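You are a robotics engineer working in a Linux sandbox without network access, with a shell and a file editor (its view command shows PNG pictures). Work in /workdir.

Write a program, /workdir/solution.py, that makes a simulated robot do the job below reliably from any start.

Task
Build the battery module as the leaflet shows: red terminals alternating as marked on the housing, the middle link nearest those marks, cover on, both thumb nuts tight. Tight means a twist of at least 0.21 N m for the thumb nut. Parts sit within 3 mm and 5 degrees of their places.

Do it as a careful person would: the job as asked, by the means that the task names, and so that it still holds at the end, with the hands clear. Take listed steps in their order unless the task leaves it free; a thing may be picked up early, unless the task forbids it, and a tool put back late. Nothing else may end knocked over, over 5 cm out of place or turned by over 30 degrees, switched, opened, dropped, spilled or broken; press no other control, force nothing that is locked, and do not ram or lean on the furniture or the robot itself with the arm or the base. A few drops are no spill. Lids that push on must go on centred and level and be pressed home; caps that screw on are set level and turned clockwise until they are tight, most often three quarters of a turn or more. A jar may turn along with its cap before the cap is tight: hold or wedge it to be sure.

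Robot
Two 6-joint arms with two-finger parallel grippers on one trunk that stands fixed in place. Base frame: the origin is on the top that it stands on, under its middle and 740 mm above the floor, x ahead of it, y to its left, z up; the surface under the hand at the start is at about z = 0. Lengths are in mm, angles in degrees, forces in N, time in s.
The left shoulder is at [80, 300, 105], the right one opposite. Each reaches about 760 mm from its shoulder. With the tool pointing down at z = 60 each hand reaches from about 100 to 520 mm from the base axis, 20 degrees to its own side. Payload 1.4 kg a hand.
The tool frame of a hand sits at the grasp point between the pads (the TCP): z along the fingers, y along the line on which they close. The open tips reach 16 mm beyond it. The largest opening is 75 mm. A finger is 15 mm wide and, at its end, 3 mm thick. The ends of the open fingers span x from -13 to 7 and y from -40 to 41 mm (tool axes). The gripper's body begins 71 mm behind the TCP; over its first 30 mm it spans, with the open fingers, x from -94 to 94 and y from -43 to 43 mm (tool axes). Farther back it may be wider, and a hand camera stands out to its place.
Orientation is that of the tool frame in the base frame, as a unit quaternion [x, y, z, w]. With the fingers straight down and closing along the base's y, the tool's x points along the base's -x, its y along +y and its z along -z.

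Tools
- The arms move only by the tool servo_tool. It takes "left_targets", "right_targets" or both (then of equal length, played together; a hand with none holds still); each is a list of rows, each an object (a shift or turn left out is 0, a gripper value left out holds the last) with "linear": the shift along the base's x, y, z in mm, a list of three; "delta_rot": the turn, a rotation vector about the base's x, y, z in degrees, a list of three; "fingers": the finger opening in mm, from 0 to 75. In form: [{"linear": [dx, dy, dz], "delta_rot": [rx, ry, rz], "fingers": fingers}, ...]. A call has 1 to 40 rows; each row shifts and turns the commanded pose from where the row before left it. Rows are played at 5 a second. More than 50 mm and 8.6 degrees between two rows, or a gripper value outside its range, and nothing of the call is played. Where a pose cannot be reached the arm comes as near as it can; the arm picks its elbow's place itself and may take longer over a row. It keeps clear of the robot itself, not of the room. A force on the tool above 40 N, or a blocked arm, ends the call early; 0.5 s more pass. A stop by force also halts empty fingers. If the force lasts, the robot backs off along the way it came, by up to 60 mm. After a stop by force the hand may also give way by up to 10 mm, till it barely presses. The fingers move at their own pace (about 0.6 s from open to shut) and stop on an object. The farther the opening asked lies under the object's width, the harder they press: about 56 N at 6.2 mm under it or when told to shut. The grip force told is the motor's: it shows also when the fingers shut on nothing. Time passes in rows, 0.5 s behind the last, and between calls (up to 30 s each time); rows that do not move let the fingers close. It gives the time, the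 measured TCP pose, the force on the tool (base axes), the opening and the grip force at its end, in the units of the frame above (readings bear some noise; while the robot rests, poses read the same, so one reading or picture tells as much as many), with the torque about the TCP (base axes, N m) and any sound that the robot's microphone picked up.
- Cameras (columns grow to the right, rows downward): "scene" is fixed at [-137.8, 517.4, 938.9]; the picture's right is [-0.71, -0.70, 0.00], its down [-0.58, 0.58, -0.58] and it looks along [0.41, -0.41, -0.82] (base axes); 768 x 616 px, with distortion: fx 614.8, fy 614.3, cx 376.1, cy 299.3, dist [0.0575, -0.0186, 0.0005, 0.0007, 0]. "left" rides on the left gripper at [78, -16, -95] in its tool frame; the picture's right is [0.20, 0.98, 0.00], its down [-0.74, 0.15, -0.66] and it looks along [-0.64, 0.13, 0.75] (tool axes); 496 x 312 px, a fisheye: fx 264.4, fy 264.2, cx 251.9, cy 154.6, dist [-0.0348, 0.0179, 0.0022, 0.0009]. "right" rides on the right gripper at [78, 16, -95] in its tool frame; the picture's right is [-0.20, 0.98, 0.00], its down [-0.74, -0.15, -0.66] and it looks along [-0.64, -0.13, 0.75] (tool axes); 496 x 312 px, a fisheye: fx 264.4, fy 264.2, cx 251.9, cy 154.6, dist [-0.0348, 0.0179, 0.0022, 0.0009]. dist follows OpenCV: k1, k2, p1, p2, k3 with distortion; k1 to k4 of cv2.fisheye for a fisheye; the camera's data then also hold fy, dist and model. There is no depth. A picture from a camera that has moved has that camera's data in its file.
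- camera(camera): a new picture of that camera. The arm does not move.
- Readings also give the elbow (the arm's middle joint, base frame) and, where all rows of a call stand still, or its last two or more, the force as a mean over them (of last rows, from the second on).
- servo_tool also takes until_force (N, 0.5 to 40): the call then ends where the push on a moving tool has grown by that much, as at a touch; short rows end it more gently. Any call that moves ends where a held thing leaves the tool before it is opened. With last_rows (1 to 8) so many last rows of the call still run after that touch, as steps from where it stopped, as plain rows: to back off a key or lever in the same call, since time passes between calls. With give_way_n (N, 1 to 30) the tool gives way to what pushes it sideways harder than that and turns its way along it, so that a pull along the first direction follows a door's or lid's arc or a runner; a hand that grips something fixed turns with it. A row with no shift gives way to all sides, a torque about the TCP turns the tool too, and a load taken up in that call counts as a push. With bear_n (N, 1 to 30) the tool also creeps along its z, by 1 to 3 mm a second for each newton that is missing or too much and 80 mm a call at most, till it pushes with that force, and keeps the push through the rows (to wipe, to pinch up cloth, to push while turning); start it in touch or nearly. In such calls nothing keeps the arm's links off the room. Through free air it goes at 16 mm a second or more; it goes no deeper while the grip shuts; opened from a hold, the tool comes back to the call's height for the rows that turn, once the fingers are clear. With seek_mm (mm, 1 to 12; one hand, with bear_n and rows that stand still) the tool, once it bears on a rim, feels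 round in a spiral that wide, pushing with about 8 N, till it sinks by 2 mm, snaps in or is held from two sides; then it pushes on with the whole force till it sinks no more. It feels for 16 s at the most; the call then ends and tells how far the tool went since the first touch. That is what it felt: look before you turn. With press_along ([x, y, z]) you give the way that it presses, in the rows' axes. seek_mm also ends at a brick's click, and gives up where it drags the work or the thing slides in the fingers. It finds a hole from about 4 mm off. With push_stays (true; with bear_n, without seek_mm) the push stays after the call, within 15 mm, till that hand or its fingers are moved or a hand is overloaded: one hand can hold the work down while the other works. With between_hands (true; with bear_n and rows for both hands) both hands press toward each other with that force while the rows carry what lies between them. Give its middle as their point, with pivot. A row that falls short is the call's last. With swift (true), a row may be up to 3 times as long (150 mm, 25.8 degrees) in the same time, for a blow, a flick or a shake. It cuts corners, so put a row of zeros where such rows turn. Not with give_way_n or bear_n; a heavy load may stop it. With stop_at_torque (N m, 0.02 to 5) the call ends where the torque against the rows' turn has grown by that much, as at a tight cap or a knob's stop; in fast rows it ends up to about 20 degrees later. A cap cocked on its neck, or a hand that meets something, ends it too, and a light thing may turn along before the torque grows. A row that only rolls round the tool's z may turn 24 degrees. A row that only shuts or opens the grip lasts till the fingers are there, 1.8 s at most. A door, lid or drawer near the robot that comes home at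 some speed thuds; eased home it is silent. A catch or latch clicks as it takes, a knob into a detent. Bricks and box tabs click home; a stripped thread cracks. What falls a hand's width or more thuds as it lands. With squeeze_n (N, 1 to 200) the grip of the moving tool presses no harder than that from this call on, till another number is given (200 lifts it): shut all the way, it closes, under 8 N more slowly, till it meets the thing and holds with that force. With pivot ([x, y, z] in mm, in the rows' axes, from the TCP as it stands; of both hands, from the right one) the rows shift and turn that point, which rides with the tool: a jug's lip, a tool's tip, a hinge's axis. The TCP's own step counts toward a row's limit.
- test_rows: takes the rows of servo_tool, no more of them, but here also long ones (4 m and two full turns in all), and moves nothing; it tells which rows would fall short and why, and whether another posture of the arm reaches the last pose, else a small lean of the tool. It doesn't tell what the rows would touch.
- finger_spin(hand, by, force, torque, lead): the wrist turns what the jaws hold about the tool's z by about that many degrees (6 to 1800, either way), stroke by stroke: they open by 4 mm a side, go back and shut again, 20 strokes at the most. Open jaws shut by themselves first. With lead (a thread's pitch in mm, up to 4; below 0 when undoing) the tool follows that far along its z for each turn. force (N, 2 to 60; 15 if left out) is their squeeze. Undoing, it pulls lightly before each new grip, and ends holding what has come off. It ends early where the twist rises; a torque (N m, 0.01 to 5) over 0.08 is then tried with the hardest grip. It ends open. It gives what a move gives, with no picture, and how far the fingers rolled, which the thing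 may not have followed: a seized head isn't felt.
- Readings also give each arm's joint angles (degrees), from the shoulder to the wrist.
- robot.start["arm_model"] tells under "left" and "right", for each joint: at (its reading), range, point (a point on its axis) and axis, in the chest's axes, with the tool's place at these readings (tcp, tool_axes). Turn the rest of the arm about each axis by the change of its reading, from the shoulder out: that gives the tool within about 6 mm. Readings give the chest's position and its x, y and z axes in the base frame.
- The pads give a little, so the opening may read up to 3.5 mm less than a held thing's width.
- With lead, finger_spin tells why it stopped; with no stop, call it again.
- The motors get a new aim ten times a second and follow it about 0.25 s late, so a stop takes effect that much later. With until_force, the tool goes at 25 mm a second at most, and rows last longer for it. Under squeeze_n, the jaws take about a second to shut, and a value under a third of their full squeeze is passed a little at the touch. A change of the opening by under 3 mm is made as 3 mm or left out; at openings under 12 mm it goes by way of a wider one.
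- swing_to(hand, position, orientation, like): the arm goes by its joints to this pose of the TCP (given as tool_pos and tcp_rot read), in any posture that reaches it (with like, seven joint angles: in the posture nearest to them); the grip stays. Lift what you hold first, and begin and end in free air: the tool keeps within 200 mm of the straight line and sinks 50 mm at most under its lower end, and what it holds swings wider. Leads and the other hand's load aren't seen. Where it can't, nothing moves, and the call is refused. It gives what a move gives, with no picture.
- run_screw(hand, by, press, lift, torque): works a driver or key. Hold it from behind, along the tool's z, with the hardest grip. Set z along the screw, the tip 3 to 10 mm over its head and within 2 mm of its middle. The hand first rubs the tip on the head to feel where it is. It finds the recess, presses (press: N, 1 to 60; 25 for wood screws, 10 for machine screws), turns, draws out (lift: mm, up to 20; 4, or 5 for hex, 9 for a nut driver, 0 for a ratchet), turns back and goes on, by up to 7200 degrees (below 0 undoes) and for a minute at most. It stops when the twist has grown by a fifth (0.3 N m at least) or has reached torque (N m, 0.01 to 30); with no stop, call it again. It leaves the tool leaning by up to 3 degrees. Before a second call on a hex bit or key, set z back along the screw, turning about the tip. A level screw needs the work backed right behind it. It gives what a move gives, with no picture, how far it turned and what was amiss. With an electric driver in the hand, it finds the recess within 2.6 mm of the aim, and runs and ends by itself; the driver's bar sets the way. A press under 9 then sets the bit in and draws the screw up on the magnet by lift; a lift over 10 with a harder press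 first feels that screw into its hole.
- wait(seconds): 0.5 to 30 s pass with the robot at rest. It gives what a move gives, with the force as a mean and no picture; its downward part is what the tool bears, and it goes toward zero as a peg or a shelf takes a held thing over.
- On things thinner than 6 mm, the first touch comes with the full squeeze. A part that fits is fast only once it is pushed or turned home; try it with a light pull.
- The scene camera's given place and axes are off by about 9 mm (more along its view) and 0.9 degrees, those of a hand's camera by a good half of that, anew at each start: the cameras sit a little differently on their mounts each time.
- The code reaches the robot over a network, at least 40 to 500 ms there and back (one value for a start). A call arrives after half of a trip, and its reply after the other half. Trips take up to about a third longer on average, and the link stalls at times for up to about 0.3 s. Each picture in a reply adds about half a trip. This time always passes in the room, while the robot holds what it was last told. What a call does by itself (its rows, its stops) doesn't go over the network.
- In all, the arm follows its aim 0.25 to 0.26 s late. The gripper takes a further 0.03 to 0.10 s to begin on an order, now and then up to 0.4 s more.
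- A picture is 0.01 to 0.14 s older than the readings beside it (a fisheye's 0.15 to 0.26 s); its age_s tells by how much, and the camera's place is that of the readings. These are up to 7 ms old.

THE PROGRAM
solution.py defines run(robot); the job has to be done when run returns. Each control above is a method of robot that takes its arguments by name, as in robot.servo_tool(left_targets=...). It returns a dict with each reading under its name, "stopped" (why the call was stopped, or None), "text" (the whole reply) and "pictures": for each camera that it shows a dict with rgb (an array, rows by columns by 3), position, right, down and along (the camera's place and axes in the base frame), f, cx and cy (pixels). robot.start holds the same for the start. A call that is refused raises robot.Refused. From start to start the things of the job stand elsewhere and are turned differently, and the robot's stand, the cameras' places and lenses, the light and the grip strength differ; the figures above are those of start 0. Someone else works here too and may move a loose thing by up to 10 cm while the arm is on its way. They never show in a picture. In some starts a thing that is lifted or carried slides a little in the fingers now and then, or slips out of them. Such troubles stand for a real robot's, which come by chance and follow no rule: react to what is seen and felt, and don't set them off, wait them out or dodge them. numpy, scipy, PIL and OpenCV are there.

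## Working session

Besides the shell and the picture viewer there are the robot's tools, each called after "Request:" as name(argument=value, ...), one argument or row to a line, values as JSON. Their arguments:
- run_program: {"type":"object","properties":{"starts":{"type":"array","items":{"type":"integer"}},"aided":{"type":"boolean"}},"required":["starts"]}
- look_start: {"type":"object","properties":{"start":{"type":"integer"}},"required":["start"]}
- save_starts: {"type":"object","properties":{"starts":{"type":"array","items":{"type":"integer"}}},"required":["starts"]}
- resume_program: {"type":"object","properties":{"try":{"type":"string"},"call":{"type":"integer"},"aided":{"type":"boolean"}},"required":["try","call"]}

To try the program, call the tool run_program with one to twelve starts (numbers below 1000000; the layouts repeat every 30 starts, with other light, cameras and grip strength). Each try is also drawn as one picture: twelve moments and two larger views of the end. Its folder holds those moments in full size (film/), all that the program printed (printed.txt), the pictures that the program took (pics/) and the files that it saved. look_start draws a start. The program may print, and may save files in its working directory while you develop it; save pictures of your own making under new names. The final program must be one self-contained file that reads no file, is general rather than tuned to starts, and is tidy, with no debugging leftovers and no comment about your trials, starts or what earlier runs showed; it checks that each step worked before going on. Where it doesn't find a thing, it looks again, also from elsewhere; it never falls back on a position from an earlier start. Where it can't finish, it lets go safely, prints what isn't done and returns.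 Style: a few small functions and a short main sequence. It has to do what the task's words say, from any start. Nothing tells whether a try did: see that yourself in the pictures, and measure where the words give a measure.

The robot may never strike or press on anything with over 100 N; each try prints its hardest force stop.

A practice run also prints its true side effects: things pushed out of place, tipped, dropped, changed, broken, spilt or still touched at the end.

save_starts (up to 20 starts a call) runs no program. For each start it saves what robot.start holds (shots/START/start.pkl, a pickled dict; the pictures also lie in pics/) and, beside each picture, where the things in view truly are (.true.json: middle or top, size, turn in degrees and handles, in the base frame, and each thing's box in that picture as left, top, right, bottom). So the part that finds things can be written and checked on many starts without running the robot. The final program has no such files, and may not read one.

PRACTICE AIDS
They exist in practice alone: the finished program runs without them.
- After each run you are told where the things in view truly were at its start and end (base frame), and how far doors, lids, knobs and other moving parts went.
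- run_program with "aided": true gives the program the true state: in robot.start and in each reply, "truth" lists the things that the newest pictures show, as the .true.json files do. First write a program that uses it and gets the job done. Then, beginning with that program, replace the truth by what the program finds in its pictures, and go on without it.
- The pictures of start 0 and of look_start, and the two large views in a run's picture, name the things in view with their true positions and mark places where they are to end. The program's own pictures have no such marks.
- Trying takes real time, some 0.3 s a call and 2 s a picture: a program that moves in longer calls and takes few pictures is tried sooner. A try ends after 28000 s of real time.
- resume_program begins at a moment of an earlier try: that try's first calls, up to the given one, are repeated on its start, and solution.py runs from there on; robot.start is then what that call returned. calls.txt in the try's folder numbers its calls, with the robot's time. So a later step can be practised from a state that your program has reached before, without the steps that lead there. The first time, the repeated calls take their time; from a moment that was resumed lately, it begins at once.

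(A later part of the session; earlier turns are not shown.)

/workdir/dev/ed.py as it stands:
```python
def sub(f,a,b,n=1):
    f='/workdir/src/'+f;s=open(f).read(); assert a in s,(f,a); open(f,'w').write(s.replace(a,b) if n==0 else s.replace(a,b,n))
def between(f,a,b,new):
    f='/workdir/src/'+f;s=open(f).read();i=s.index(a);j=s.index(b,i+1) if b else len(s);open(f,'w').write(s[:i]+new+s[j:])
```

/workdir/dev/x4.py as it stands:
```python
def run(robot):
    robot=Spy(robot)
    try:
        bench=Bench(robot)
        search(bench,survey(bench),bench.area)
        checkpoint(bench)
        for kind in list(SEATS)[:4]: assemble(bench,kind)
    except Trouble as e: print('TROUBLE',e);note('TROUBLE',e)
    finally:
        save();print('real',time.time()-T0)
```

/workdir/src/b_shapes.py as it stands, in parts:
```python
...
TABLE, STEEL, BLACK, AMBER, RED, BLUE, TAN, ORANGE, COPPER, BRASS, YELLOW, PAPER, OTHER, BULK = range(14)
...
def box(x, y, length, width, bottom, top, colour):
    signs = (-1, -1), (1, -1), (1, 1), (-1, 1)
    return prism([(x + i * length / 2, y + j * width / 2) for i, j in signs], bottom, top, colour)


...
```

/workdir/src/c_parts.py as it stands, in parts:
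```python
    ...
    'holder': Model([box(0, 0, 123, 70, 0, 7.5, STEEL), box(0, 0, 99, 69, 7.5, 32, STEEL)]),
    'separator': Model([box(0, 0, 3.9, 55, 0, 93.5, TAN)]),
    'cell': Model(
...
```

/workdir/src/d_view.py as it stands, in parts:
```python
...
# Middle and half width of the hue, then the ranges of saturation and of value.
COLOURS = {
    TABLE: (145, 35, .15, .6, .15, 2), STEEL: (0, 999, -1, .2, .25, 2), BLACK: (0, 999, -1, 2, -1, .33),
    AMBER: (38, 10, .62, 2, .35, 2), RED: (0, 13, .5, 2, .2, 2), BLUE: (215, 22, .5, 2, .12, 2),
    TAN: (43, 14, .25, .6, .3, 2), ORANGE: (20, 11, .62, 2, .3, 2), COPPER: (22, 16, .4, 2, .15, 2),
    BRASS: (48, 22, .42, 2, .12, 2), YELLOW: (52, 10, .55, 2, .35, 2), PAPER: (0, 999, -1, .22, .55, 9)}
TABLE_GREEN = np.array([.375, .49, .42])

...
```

View /workdir/dev/a.png

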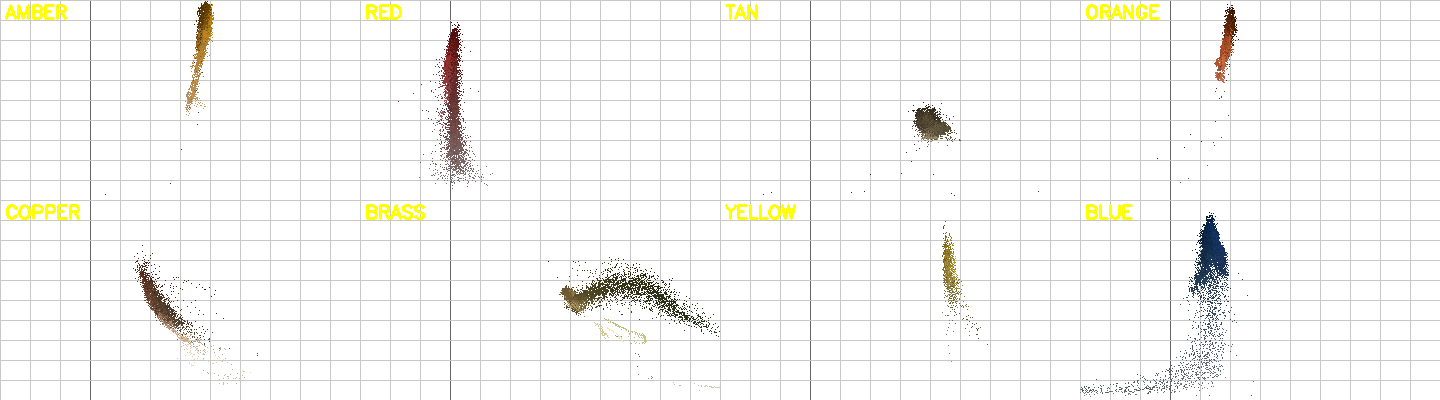

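```bash
cd /workdir/dev; python3 - <<'E'
from ed import *
between('d_view.py','COLOURS = {','TABLE_GREEN','''COLOURS = {
    TABLE: (143, 35, .13, .5, .15, 2), STEEL: (0, 999, -1, .18, .25, 2), BLACK: (0, 999, -1, .5, -1, .32),
    AMBER: (37, 8, .6, 2, .3, 2), RED: (0, 11, .4, 2, .2, 2), BLUE: (214, 20, .45, 2, .1, 2),
    TAN: (42, 14, .2, .53, .12, 2), ORANGE: (18, 10, .58, 2, .2, 2), COPPER: (26, 18, .24, 2, .15, 2),
    BRASS: (60, 30, .35, .75, .1, 2), YELLOW: (49, 10, .46, 2, .35, 2), PAPER: (0, 999, -1, .22, .55, 9)}
''')
sub('c_parts.py',"box(0, 0, 3.9, 55, 0, 93.5, TAN)","box(0, 0, 4, 55.4, 0, 93.7, TAN)")
E
sed -i '/^b.robot.k=102;V=/,$d' t19.py; python3 t19.py; python3 build.py spy.py x4.py
cat > nt.sh <<'E'
#!/bin/bash
# notes of a try, without the survey's lines
for d in /workdir/runs/$1*; do echo == $(basename $d); grep -v -e register -e ' spot ' -e checkpoint $d/notes.txt | grep -E "${2:-.}" | cut -c1-${3:-200}; done
E
chmod +x nt.sh
```

```text
measure separator [(71, 80), (251, 347), (30, 32), (297, 371)] [0 -5 4.5 -2 0 0 ] [0 -3.5 4.5 0.1 0 -0.1] [-0.2 0 0 0 0 0 ] [-0.5 0.3 0.1 0 0.1 0 ]
[-1.4 -3 51.3 0 0.2 0.2]
measure separator [(71, 80), (245, 341), (32, 32), (291, 371)] [0 -6 4.2 -2 0 0 ] [0 -3.6 4.4 0.1 0 -0.1] [-0.2 -0.1 0 0 0 0 ] [-0.3 0.4 0.1 0.1 0.1 0 ]
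[0.1 -3.4 52.2 0.3 -0.2 -0.2]
measure separator [(72, 79), (236, 331), (31, 32), (292, 371)] [0 -6 4.2 -2 0 0 ] [0 -3.8 4.2 -0.1 0.1 0 ] [-0.3 -0.3 -0.1 -0.1 0 0 ] [-0.2 0.4 0 0.1 0 0 ]
[-0.4 -1.8 53 1.2 -0.3 -0.3]
measure separator [(69, 80), (240, 337), (31, 32), (299, 369)] [0 -6 4.2 -2 0 0 ] [0 -4.2 4.3 -0.4 0.1 -0.1] [-0.3 -0.2 0 0 0.1 0 ] [-0.3 0.4 0.1 0.1 0.1 0 ]
[0 -2.9 51.4 1 -0.4 -0.3]
1.3512022495269775
10 [ 35.6  -11.21 100.09  64.88  -7.    33.37]
2.136415958404541
```

Request:
run_program(
  starts=[3,13,26],
)

```text
start 3: the program ran to its end; ended at 870 s after 273 calls; force stops 0; side effects: mod cell2 is still touched; picture: runs/012_start3/film.png
truly, at the start (base frame, mm): small cell middle [432.0, 171.0, 54.0], turned 120.0 degrees; small cell middle [356.0, 209.0, 54.0], turned 167.0 degrees; small cell middle [532.0, 294.0, 54.0], turned 77.0 degrees; small cell middle [460.0, 370.0, 54.0], turned 90.0 degrees; cell separator middle [426.0, -239.0, 55.0], turned -59.0 degrees; cell link middle [117.0, -77.0, 9.0], turned -7.0 degrees; cell separator middle [448.0, -274.0, 55.0], turned -58.0 degrees; cell link middle [310.0, -264.0, 9.0], turned -66.0 degrees; cell separator middle [470.0, -310.0, 55.0], turned -58.0 degrees; cell link middle [253.0, -368.0, 9.0], turned -176.0 degrees; module cover middle [230.0, 49.0, 13.0], turned 94.0 degrees; thumb nut middle [226.0, 382.0, 8.0], turned 89.0 degrees; thumb nut middle [228.0, -199.0, 8.0], turned -173.0 degrees; slotted holder middle [448.0, -274.0, 17.0], turned -58.0 degrees; module housing middle [373.0, 0.0, 77.0], turned -90.0 degrees; leaflet middle [637.0, -40.0, 133.0], turned -89.0 degrees
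truly, at the end (base frame, mm): small cell middle [374.0, -57.0, 70.0], turned 90.0 degrees; small cell middle [373.0, 19.0, 70.0], turned 91.0 degrees; small cell middle [373.0, -20.0, 106.0], turned -89.0 degrees; small cell middle [373.0, 57.0, 70.0], turned -90.0 degrees; cell separator middle [374.0, 0.0, 63.0], turned -90.0 degrees; cell link middle [117.0, -77.0, 9.0], turned -7.0 degrees; cell separator middle [373.0, -38.0, 63.0], turned -90.0 degrees; cell link middle [310.0, -264.0, 9.0], turned -66.0 degrees; cell separator middle [373.0, 38.0, 63.0], turned -90.0 degrees; module cover middle [230.0, 49.0, 13.0], turned 94.0 degrees; thumb nut middle [226.0, 382.0, 8.0], turned 89.0 degrees; thumb nut middle [228.0, -199.0, 8.0], turned -173.0 degrees; module housing middle [373.0, 0.0, 77.0], turned -90.0 degrees; leaflet middle [637.0, -40.0, 133.0], turned -89.0 degrees; slotted holder middle [448.0, -274.0, 17.0], turned -58.0 degrees
TROUBLE the cell does not go into its place
real 791.8974943161011

start 13: the program ran to its end; ended at 514 s after 194 calls; force stops 0; side effects: none; picture: runs/012_start13/film.png
truly, at the start (base frame, mm): small cell middle [486.0, 40.0, 54.0], turned 96.0 degrees; small cell middle [426.0, 130.0, 54.0], turned 147.0 degrees; small cell middle [179.0, 72.0, 54.0], turned -103.0 degrees; small cell middle [469.0, 260.0, 54.0], turned -32.0 degrees; cell separator middle [409.0, -328.0, 55.0], turned -76.0 degrees; cell link middle [254.0, -326.0, 9.0], turned 103.0 degrees; cell separator middle [419.0, -369.0, 55.0], turned -76.0 degrees; cell link middle [272.0, -406.0, 9.0], turned -103.0 degrees; cell separator middle [430.0, -409.0, 55.0], turned -76.0 degrees; cell link middle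 [175.0, -437.0, 9.0], turned 166.0 degrees; module cover middle [143.0, -107.0, 13.0], turned -84.0 degrees; thumb nut middle [260.0, 92.0, 8.0], turned -93.0 degrees; thumb nut middle [282.0, -76.0, 8.0], turned 178.0 degrees; slotted holder middle [419.0, -369.0, 17.0], turned -76.0 degrees; module housing middle [373.0, -100.0, 77.0], turned -90.0 degrees; leaflet middle [647.0, -59.0, 133.0], turned -89.0 degrees
truly, at the end (base frame, mm): small cell middle [373.0, -157.0, 70.0], turned 91.0 degrees; small cell middle [373.0, -81.0, 70.0], turned 90.0 degrees; small cell middle [373.0, -43.0, 70.0], turned -90.0 degrees; small cell middle [469.0, 260.0, 54.0], turned -32.0 degrees; cell separator middle [373.0, -100.0, 63.0], turned -90.0 degrees; cell link middle [254.0, -326.0, 9.0], turned 103.0 degrees; cell separator middle [373.0, -138.0, 63.0], turned -90.0 degrees; cell link middle [272.0, -406.0, 9.0], turned -103.0 degrees; cell separator middle [373.0, -63.0, 63.0], turned -90.0 degrees; cell link middle [175.0, -437.0, 9.0], turned 166.0 degrees; module cover middle [143.0, -107.0, 13.0], turned -84.0 degrees; thumb nut middle [260.0, 92.0, 8.0], turned -93.0 degrees; thumb nut middle [282.0, -76.0, 8.0], turned 178.0 degrees; module housing middle [373.0, -100.0, 77.0], turned -90.0 degrees
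TROUBLE a move fell short
real 495.57450580596924

start 26: the program ran to its end; ended at 714 s after 270 calls; force stops 0; side effects: none; picture: runs/012_start26/film.png
truly, at the start (base frame, mm): small cell middle [416.0, 249.0, 54.0], turned -88.0 degrees; small cell middle [98.0, 23.0, 54.0], turned 179.0 degrees; small cell middle [98.0, 163.0, 54.0], turned 160.0 degrees; small cell middle [600.0, 291.0, 54.0], turned -2.0 degrees; cell separator middle [475.0, -240.0, 55.0], turned -108.0 degrees; cell link middle [186.0, -79.0, 9.0], turned 178.0 degrees; cell separator middle [462.0, -280.0, 55.0], turned -108.0 degrees; cell link middle [293.0, -206.0, 9.0], turned 100.0 degrees; cell separator middle [449.0, -319.0, 55.0], turned -108.0 degrees; cell link middle [316.0, -281.0, 9.0], turned 123.0 degrees; module cover middle [239.0, 93.0, 13.0], turned 83.0 degrees; thumb nut middle [341.0, 237.0, 8.0], turned -8.0 degrees; thumb nut middle [197.0, -141.0, 8.0], turned -8.0 degrees; slotted holder middle [462.0, -280.0, 17.0], turned -108.0 degrees; module housing middle [373.0, 0.0, 77.0], turned -90.0 degrees; leaflet middle [631.0, -7.0, 133.0], turned -91.0 degrees
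truly, at the end (base frame, mm): small cell middle [373.0, -19.0, 70.0], turned -90.0 degrees; small cell middle [373.0, -57.0, 70.0], turned 90.0 degrees; small cell middle [373.0, 19.0, 70.0], turned 90.0 degrees; small cell middle [374.0, 58.0, 70.0], turned -90.0 degrees; cell separator middle [374.0, 38.0, 63.0], turned -90.0 degrees; cell link middle [186.0, -79.0, 9.0], turned 178.0 degrees; cell separator middle [373.0, -38.0, 63.0], turned -90.0 degrees; cell link middle [293.0, -206.0, 9.0], turned 100.0 degrees; cell separator middle [373.0, 0.0, 63.0], turned -90.0 degrees; cell link middle [358.0, 0.0, 123.0], turned -89.0 degrees; module cover middle [239.0, 93.0, 13.0], turned 83.0 degrees; thumb nut middle [341.0, 237.0, 8.0], turned -8.0 degrees; thumb nut middle [197.0, -141.0, 8.0], turned -8.0 degrees; module housing middle [373.0, 0.0, 77.0], turned -90.0 degrees; leaflet middle [631.0, -7.0, 133.0], turned -91.0 degrees
TROUBLE a move fell short
real 691.7294435501099
```

```bash
cd /workdir; ls; ls dev runs; wc -l src/*.py dev/spy.py dev/x4.py; cat dev/x4.py; cat dev/nt.sh
```

```text
dev
pics
runs
shots
solution.py
src
start0
dev:
a.png
b.png
ba.py
build.py
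cal1.pkl
cal2.pkl
cam.py
dims.json
dims2.json
dv.py
dv2.py
ed.py
explib.py
fake.py
fing.py
geo.py
hba.pkl
hsv.pkl
hviews.pkl
kin.py
l0.png
l1.png
lay.py
m0.png
m1.png
m2.png
mont.py
nt.sh
o1.txt
o2.txt
off.py
rp.py
spy.py
t1.py
t10.py
t11.py
t12.py
t13.py
t14.py
t15.py
t16.py
t17.py
t18.py
t19.py
t2.py
t20.py
t21.py
t22.py
t3.py
t4.py
t5.py
t6.py
t7.py
t8.py
t9.py
vis.py
x1.py
x2.py
x3.py
x4.py

runs:
002_start1
004_start3
005_start3
006_start3
007_start0
007_start13
007_start20
007_start29
007_start6
007_start9
008_start13
009_start13
009_start16
010_start0
010_start20
010_start6
011_start13
011_start26
011_start3
012_start13
012_start26
012_start3
   80 src/a_frames.py
   75 src/b_shapes.py
   87 src/c_parts.py
  227 src/d_view.py
  183 src/e_arm.py
  148 src/f_plan.py
  116 src/g_find.py
  204 src/h_bench.py
  159 src/i_work.py
   51 dev/spy.py
   10 dev/x4.py
 1340 total
def run(robot):
    robot=Spy(robot)
    try:
        bench=Bench(robot)
        search(bench,survey(bench),bench.area)
        checkpoint(bench)
        for kind in list(SEATS)[:4]: assemble(bench,kind)
    except Trouble as e: print('TROUBLE',e);note('TROUBLE',e)
    finally:
        save();print('real',time.time()-T0)
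#!/bin/bash
# notes of a try, without the survey's lines
for d in /workdir/runs/$1*; do echo == $(basename $d); grep -v -e register -e ' spot ' -e checkpoint $d/notes.txt | grep -E "${2:-.}" | cut -c1-${3:-200}; done
```

```bash
cd /workdir; cat src/a_frames.py src/b_shapes.py src/c_parts.py
```

```text
"""Builds the battery module: separators, cells, links, cover, thumb nuts.

Every part has a solid model whose outline is fitted to the edges in the pictures. The housing
is the landmark that calibrates the arms. Lengths are in mm and angles in degrees.
"""
import contextlib
import copy
import functools
import itertools
from collections import namedtuple

import cv2
import numpy as np
from numpy.linalg import inv, norm
from scipy.spatial.transform import Rotation


class Trouble(Exception):
    """A step did not work."""


# ---------------------------------------------------------------- frames

def shift(x=0.0, y=0.0, z=0.0):
    pose = np.eye(4)
    pose[:3, 3] = x, y, z
    return pose


def turn(axis, degrees):
    """The turn about axis 0, 1 or 2; an array of angles gives an array of turns."""
    angle = np.radians(degrees)
    i, j = (axis + 1) % 3, (axis + 2) % 3
    pose = np.tile(np.eye(4), np.shape(angle) + (1, 1))
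    pose[..., i, i] = pose[..., j, j] = np.cos(angle)
    pose[..., j, i] = np.sin(angle)
    pose[..., i, j] = -np.sin(angle)
    return pose


def frame(position, axes):
    pose = shift(*position)
    pose[:3, :3] = axes
    return pose


def to_pose(step):
    """The pose for a step of six numbers: a shift and a rotation vector."""
    return frame(step[:3], Rotation.from_rotvec(step[3:], degrees=True).as_matrix())


def to_step(pose):
    spin = Rotation.from_matrix(pose[..., :3, :3]).as_rotvec(degrees=True)
    return np.concatenate([pose[..., :3, 3], spin], -1)


def carry(pose, points):
    """Points of a frame, seen from outside it; the pose may be an array of poses."""
    return np.asarray(points, float) @ pose[..., :3, :3].swapaxes(-1, -2) + pose[..., None, :3, 3]


def blend(first, second, share):
    """The pose that share of the way from the first to the second."""
    return first @ to_pose(share * to_step(inv(first) @ second))


def apart(first, second):
    """The distance and the angle between two poses."""
    step = to_step(inv(first) @ second)
    return np.array([norm(step[:3]), norm(step[3:])])


def yaw(pose):
    return np.degrees(np.arctan2(pose[1, 0], pose[0, 0]))


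def unit(vectors):
    return vectors / (norm(vectors, axis=-1, keepdims=True) + 1e-12)


# ---------------------------------------------------------------- shapes

# OTHER stands for any colour; BULK is for rough shapes, whose outlines are not fitted.
TABLE, STEEL, BLACK, AMBER, RED, BLUE, TAN, ORANGE, COPPER, BRASS, YELLOW, PAPER, OTHER, BULK = range(14)


def prism(corners, bottom, top, colour):
    return [(x, y, bottom) for x, y in corners], [(x, y, top) for x, y in corners], colour


def box(x, y, length, width, bottom, top, colour):
    signs = (-1, -1), (1, -1), (1, 1), (-1, 1)
    return prism([(x + i * length / 2, y + j * width / 2) for i, j in signs], bottom, top, colour)


def rod(x, y, radius, bottom, top, colour, sides=12):
    angles = np.arange(sides) * 2 * np.pi / sides
    return prism(np.c_[x + radius * np.cos(angles), y + radius * np.sin(angles)], bottom, top, colour)


class Model:
    """Convex solids, each given by its bottom ring, top ring and colour, with a margin to keep."""

    def __init__(self, solids, margin=0):
        self.margin = margin
        self.solids = [(np.array(low, float), np.array(high, float), colour) for low, high, colour in solids]
        normals, offsets, edges = [], [], []
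        for low, high, _ in self.solids:
            low2, high2 = np.roll(low, -1, 0), np.roll(high, -1, 0)
            faces = np.vstack([np.cross(high2 - low, high - low2),
                               np.cross(low, low2).sum(0), np.cross(high, high2).sum(0)])
            middles = np.vstack([(low + low2 + high + high2) / 4, low.mean(0), high.mean(0)])
            faces = unit(faces * ((middles - middles[-2:].mean(0)) * faces).sum(1, keepdims=True))
            normals.append(faces)
            offsets.append((faces * middles).sum(1))
            sides = faces[:-2]
            for edge in ((low, low2, sides, faces[-2]), (high, high2, sides, faces[-1]),
                         (low, high, sides, np.roll(sides, 1, 0))):
                edges.append(np.stack(np.broadcast_arrays(*edge), 1))
        self.first_face = np.cumsum([0] + [len(faces) for faces in normals[:-1]])
        self.normals, self.offsets, self.edges = np.vstack(normals), np.concatenate(offsets), np.vstack(edges)
        self.colours = np.array([colour for _, _, colour in solids])
        self.edge_colours = np.repeat(self.colours, [3 * len(low) for low, _, _ in solids])
        self.low, self.high = self.edges[:, 0].min(0), self.edges[:, 0].max(0)
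        self.middle, self.radius = (self.low + self.high) / 2, norm(self.high - self.low) / 2

    def distance(self, points):
        """How far the points lie outside (negative: inside); near corners it errs on the low side."""
        return np.maximum.reduceat(points @ self.normals.T - self.offsets, self.first_face, 1).min(1)

    def cast(self, pose, rays):
        """Depth and colour where rays from the origin first meet the model at this pose."""
        slopes = (rays @ pose[:3, :3] @ self.normals.T).astype(np.float32)
        slopes[slopes == 0] = 1e-9
        depths = (self.offsets - self.normals @ inv(pose)[:3, 3]).astype(np.float32) / slopes
        enter = np.maximum.reduceat(np.where(slopes < 0, depths, 0), self.first_face, 1)
        leave = np.minimum.reduceat(np.where(slopes > 0, depths, 1e5), self.first_face, 1)
        enter[enter >= leave] = np.inf
        return enter.min(1), self.colours[enter.argmin(1)]

    def skin(self):
        """Points all over the surface."""
        points, spacing = [], 9 + 1.3 * self.margin
        for low, high, _ in self.solids:
            quads = [(low[k - 1], low[k], high[k - 1], high[k]) for k in range(len(low))]
            quads += [ring[np.array([0, 1, 3, 2]) * len(ring) // 4] for ring in (low, high)]
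            for a, b, c, d in quads:
                for t in np.linspace(0, 1, int(max(norm(c - a), norm(d - b)) / spacing) + 2):
                    start, end = a + t * (c - a), b + t * (d - b)
                    points.append(np.linspace(start, end, int(norm(end - start) / spacing) + 2))
        points = np.vstack(points)
        return points[np.unique(np.round(points / (0.6 * spacing)), axis=0, return_index=True)[1]]


PITCH, FLOOR, RIM, POST, SHOULDER, STUD = 38.4, 15, 55, 102.5, 132, 148
CELL_TOP, TERMINAL, ROW, COVER_THICK = 97.5, 108, 16, 3
SLOTS = [shift(x, 0, 8) for x in (-42, 0, 42)]
BOTH = -1, 1
# The leaflet's steps, with the seats in the housing's frame; its marks are on the side of negative y.
SEATS = {
    'separator': [shift(k * PITCH, 0, FLOOR) for k in (-1, 0, 1)],
    'cell': [shift((k - 1.5) * PITCH, 0, FLOOR) @ turn(2, 180 * k) for k in range(4)],
    'link': [shift(k * PITCH, ROW if k else -ROW, FLOOR + CELL_TOP) for k in (-1, 0, 1)],
    'cover': [shift(0, 0, SHOULDER)],
    'nut': [shift(POST * i, 0, SHOULDER + COVER_THICK) for i in BOTH]}

MODELS = {
    'housing': Model(
        [box(0, 0, 287.4, 127.3, 0, 6, STEEL), box(0, 0, 240, 100, 6, FLOOR, STEEL)]
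        + [box(100 * i, 57 * j, 28.7, 12, 6, 17, AMBER) for i in BOTH for j in BOTH]
        + [box(127.6 * i, 0, 12, 58.8, 6, 17, AMBER) for i in BOTH]
        + [box(0, 30.7 * j, 149, 3.5, FLOOR, RIM, BLACK) for j in BOTH]
        + [box(72.8 * i, 0, 3.5, 64.8, FLOOR, RIM, BLACK) for i in BOTH]
        + [box(k * PITCH, 0, 11, 62, FLOOR, RIM - 2, BLACK) for k in (-1, 0, 1)]
        + [box(k * PITCH, -32.4, 28, .4, 22.8, 44.7, RED) for k in (-1.5, .5)]
        + [rod(POST * i, 0, 7.25, FLOOR, SHOULDER, STEEL, 6) for i in BOTH]
        + [rod(POST * i, 0, 3, SHOULDER, STUD, STEEL, 8) for i in BOTH]),
    'leaflet': Model(
        [([(-210, -95, 0), (210, -95, 0), (210, -88, 0), (-210, -88, 0)],
          [(-210, 56, 262), (210, 56, 262), (210, 63, 262), (-210, 63, 262)], PAPER),
         box(0, 4, 420, 184, 0, 3, BULK), box(0, 20, 300, 8, 0, 180, BULK)]),
    'holder': Model([box(0, 0, 123, 70, 0, 7.5, STEEL), box(0, 0, 99, 69, 7.5, 32, STEEL)]),
    'separator': Model([box(0, 0, 4, 55.4, 0, 93.7, TAN)]),
    'cell': Model(
        [box(0, 0, 25.6, 55.4, 0, 96, BLUE), box(0, 0, 24.5, 54, 96, 96.3, STEEL),
         box(0, -ROW, 21.3, 20.3, 96, CELL_TOP, RED), box(0, ROW, 21.3, 20.3, 96, CELL_TOP, BLACK)]
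        + [rod(0, ROW * j, 3.5, CELL_TOP, TERMINAL, STEEL, 8) for j in BOTH]),
    'link': Model(
        [box(0, 0, 56, 17, 0, 2, COPPER), box(0, 0, 17.3, 16.5, 2, 16.5, ORANGE)]
        + [rod(19.1 * i, 0, 4.9, 1.9, 2.1, OTHER) for i in BOTH]),
    'cover': Model(
        [box(0, 0, 232, 58, 0, COVER_THICK, OTHER), box(0, 0, 60, 12, COVER_THICK, 25, BLACK)]
        + [prism([(82 * i - 8, -7), (82 * i + 8, -7), (82 * i, 7)], 3, 3.1, YELLOW) for i in BOTH]),
    'nut': Model([rod(0, 0, 14.2, 0, 15.5, BRASS, 20), rod(0, 0, 3.1, 15.5, 15.6, BLACK, 8)]),
    'mast': Model([rod(0, 0, 50, 0, 70, BULK), rod(0, 0, 28, 70, 650, BULK, 8)]),
    'wall': Model([box(0, 100, 2000, 200, 0, 900, BULK)]),
}

# Cuts through a finger, from its tip: z, front and back x, inner and outer y beyond the gap.
FINGER_CUTS = [(14.2, 5.7, -5.5, .1, 2.9), (-1.6, 5.7, -19.6, .2, 5.5),
               (-15.1, 6.1, -32, 1.1, 8.1), (-51, 6.1, -64.3, 3.2, 23.1)]


def finger(sign):
    rings = [[(front, sign * inner, z), (front, sign * outer, z), (back, sign * outer, z), (back, sign * inner, z)]
             for z, front, back, inner, outer in FINGER_CUTS]
    solids = [(low, high, BLACK) for low, high in zip(rings, rings[1:])]
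    return Model(solids + [box(-45, sign * 14, 103, 26, -68, -51, BULK)])


FINGERS = {sign: finger(sign) for sign in BOTH}
GRIPPER = Model([box(-42, 0, 94, 104, -95, -66, BULK), rod(-44, 0, 32, -170, -95, BULK, 8)], 6)
CAMERA = Model([box(0, 0, 30, 30, -26, 4, BULK)], 4)
LINKS = [Model([solid], 15) for solid in (
    rod(0, 0, 55, -105, 40, BULK, 8), box(0, 0, 64, 84, -30, 295, BULK), box(-52, 0, 76, 70, -20, 275, BULK),
    box(0, 0, 64, 70, -25, 50, BULK), box(-32, 0, 126, 60, -30, 30, BULK))]


class Thing:
    """Something with a shape and a pose; placed tells that it sits in the module."""

    def __init__(self, kind, pose, model=None):
        self.kind, self.pose, self.model = kind, pose, model or MODELS[kind]
        self.placed = False


def joined(things):
    """The things as one rigid body, in the frame of the first."""
    slots = [inv(things[0].pose) @ thing.pose for thing in things]
    solids = [(carry(slot, low), carry(slot, high), colour)
              for thing, slot in zip(things, slots) for low, high, colour in thing.model.solids]
    return Thing(things[0].kind, things[0].pose, Model(solids))


def move_together(things, pose):
    """Moves the things as one rigid body, so that the first gets this pose."""
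    change = pose @ inv(things[0].pose)
    for thing in things:
        thing.pose = change @ thing.pose
```

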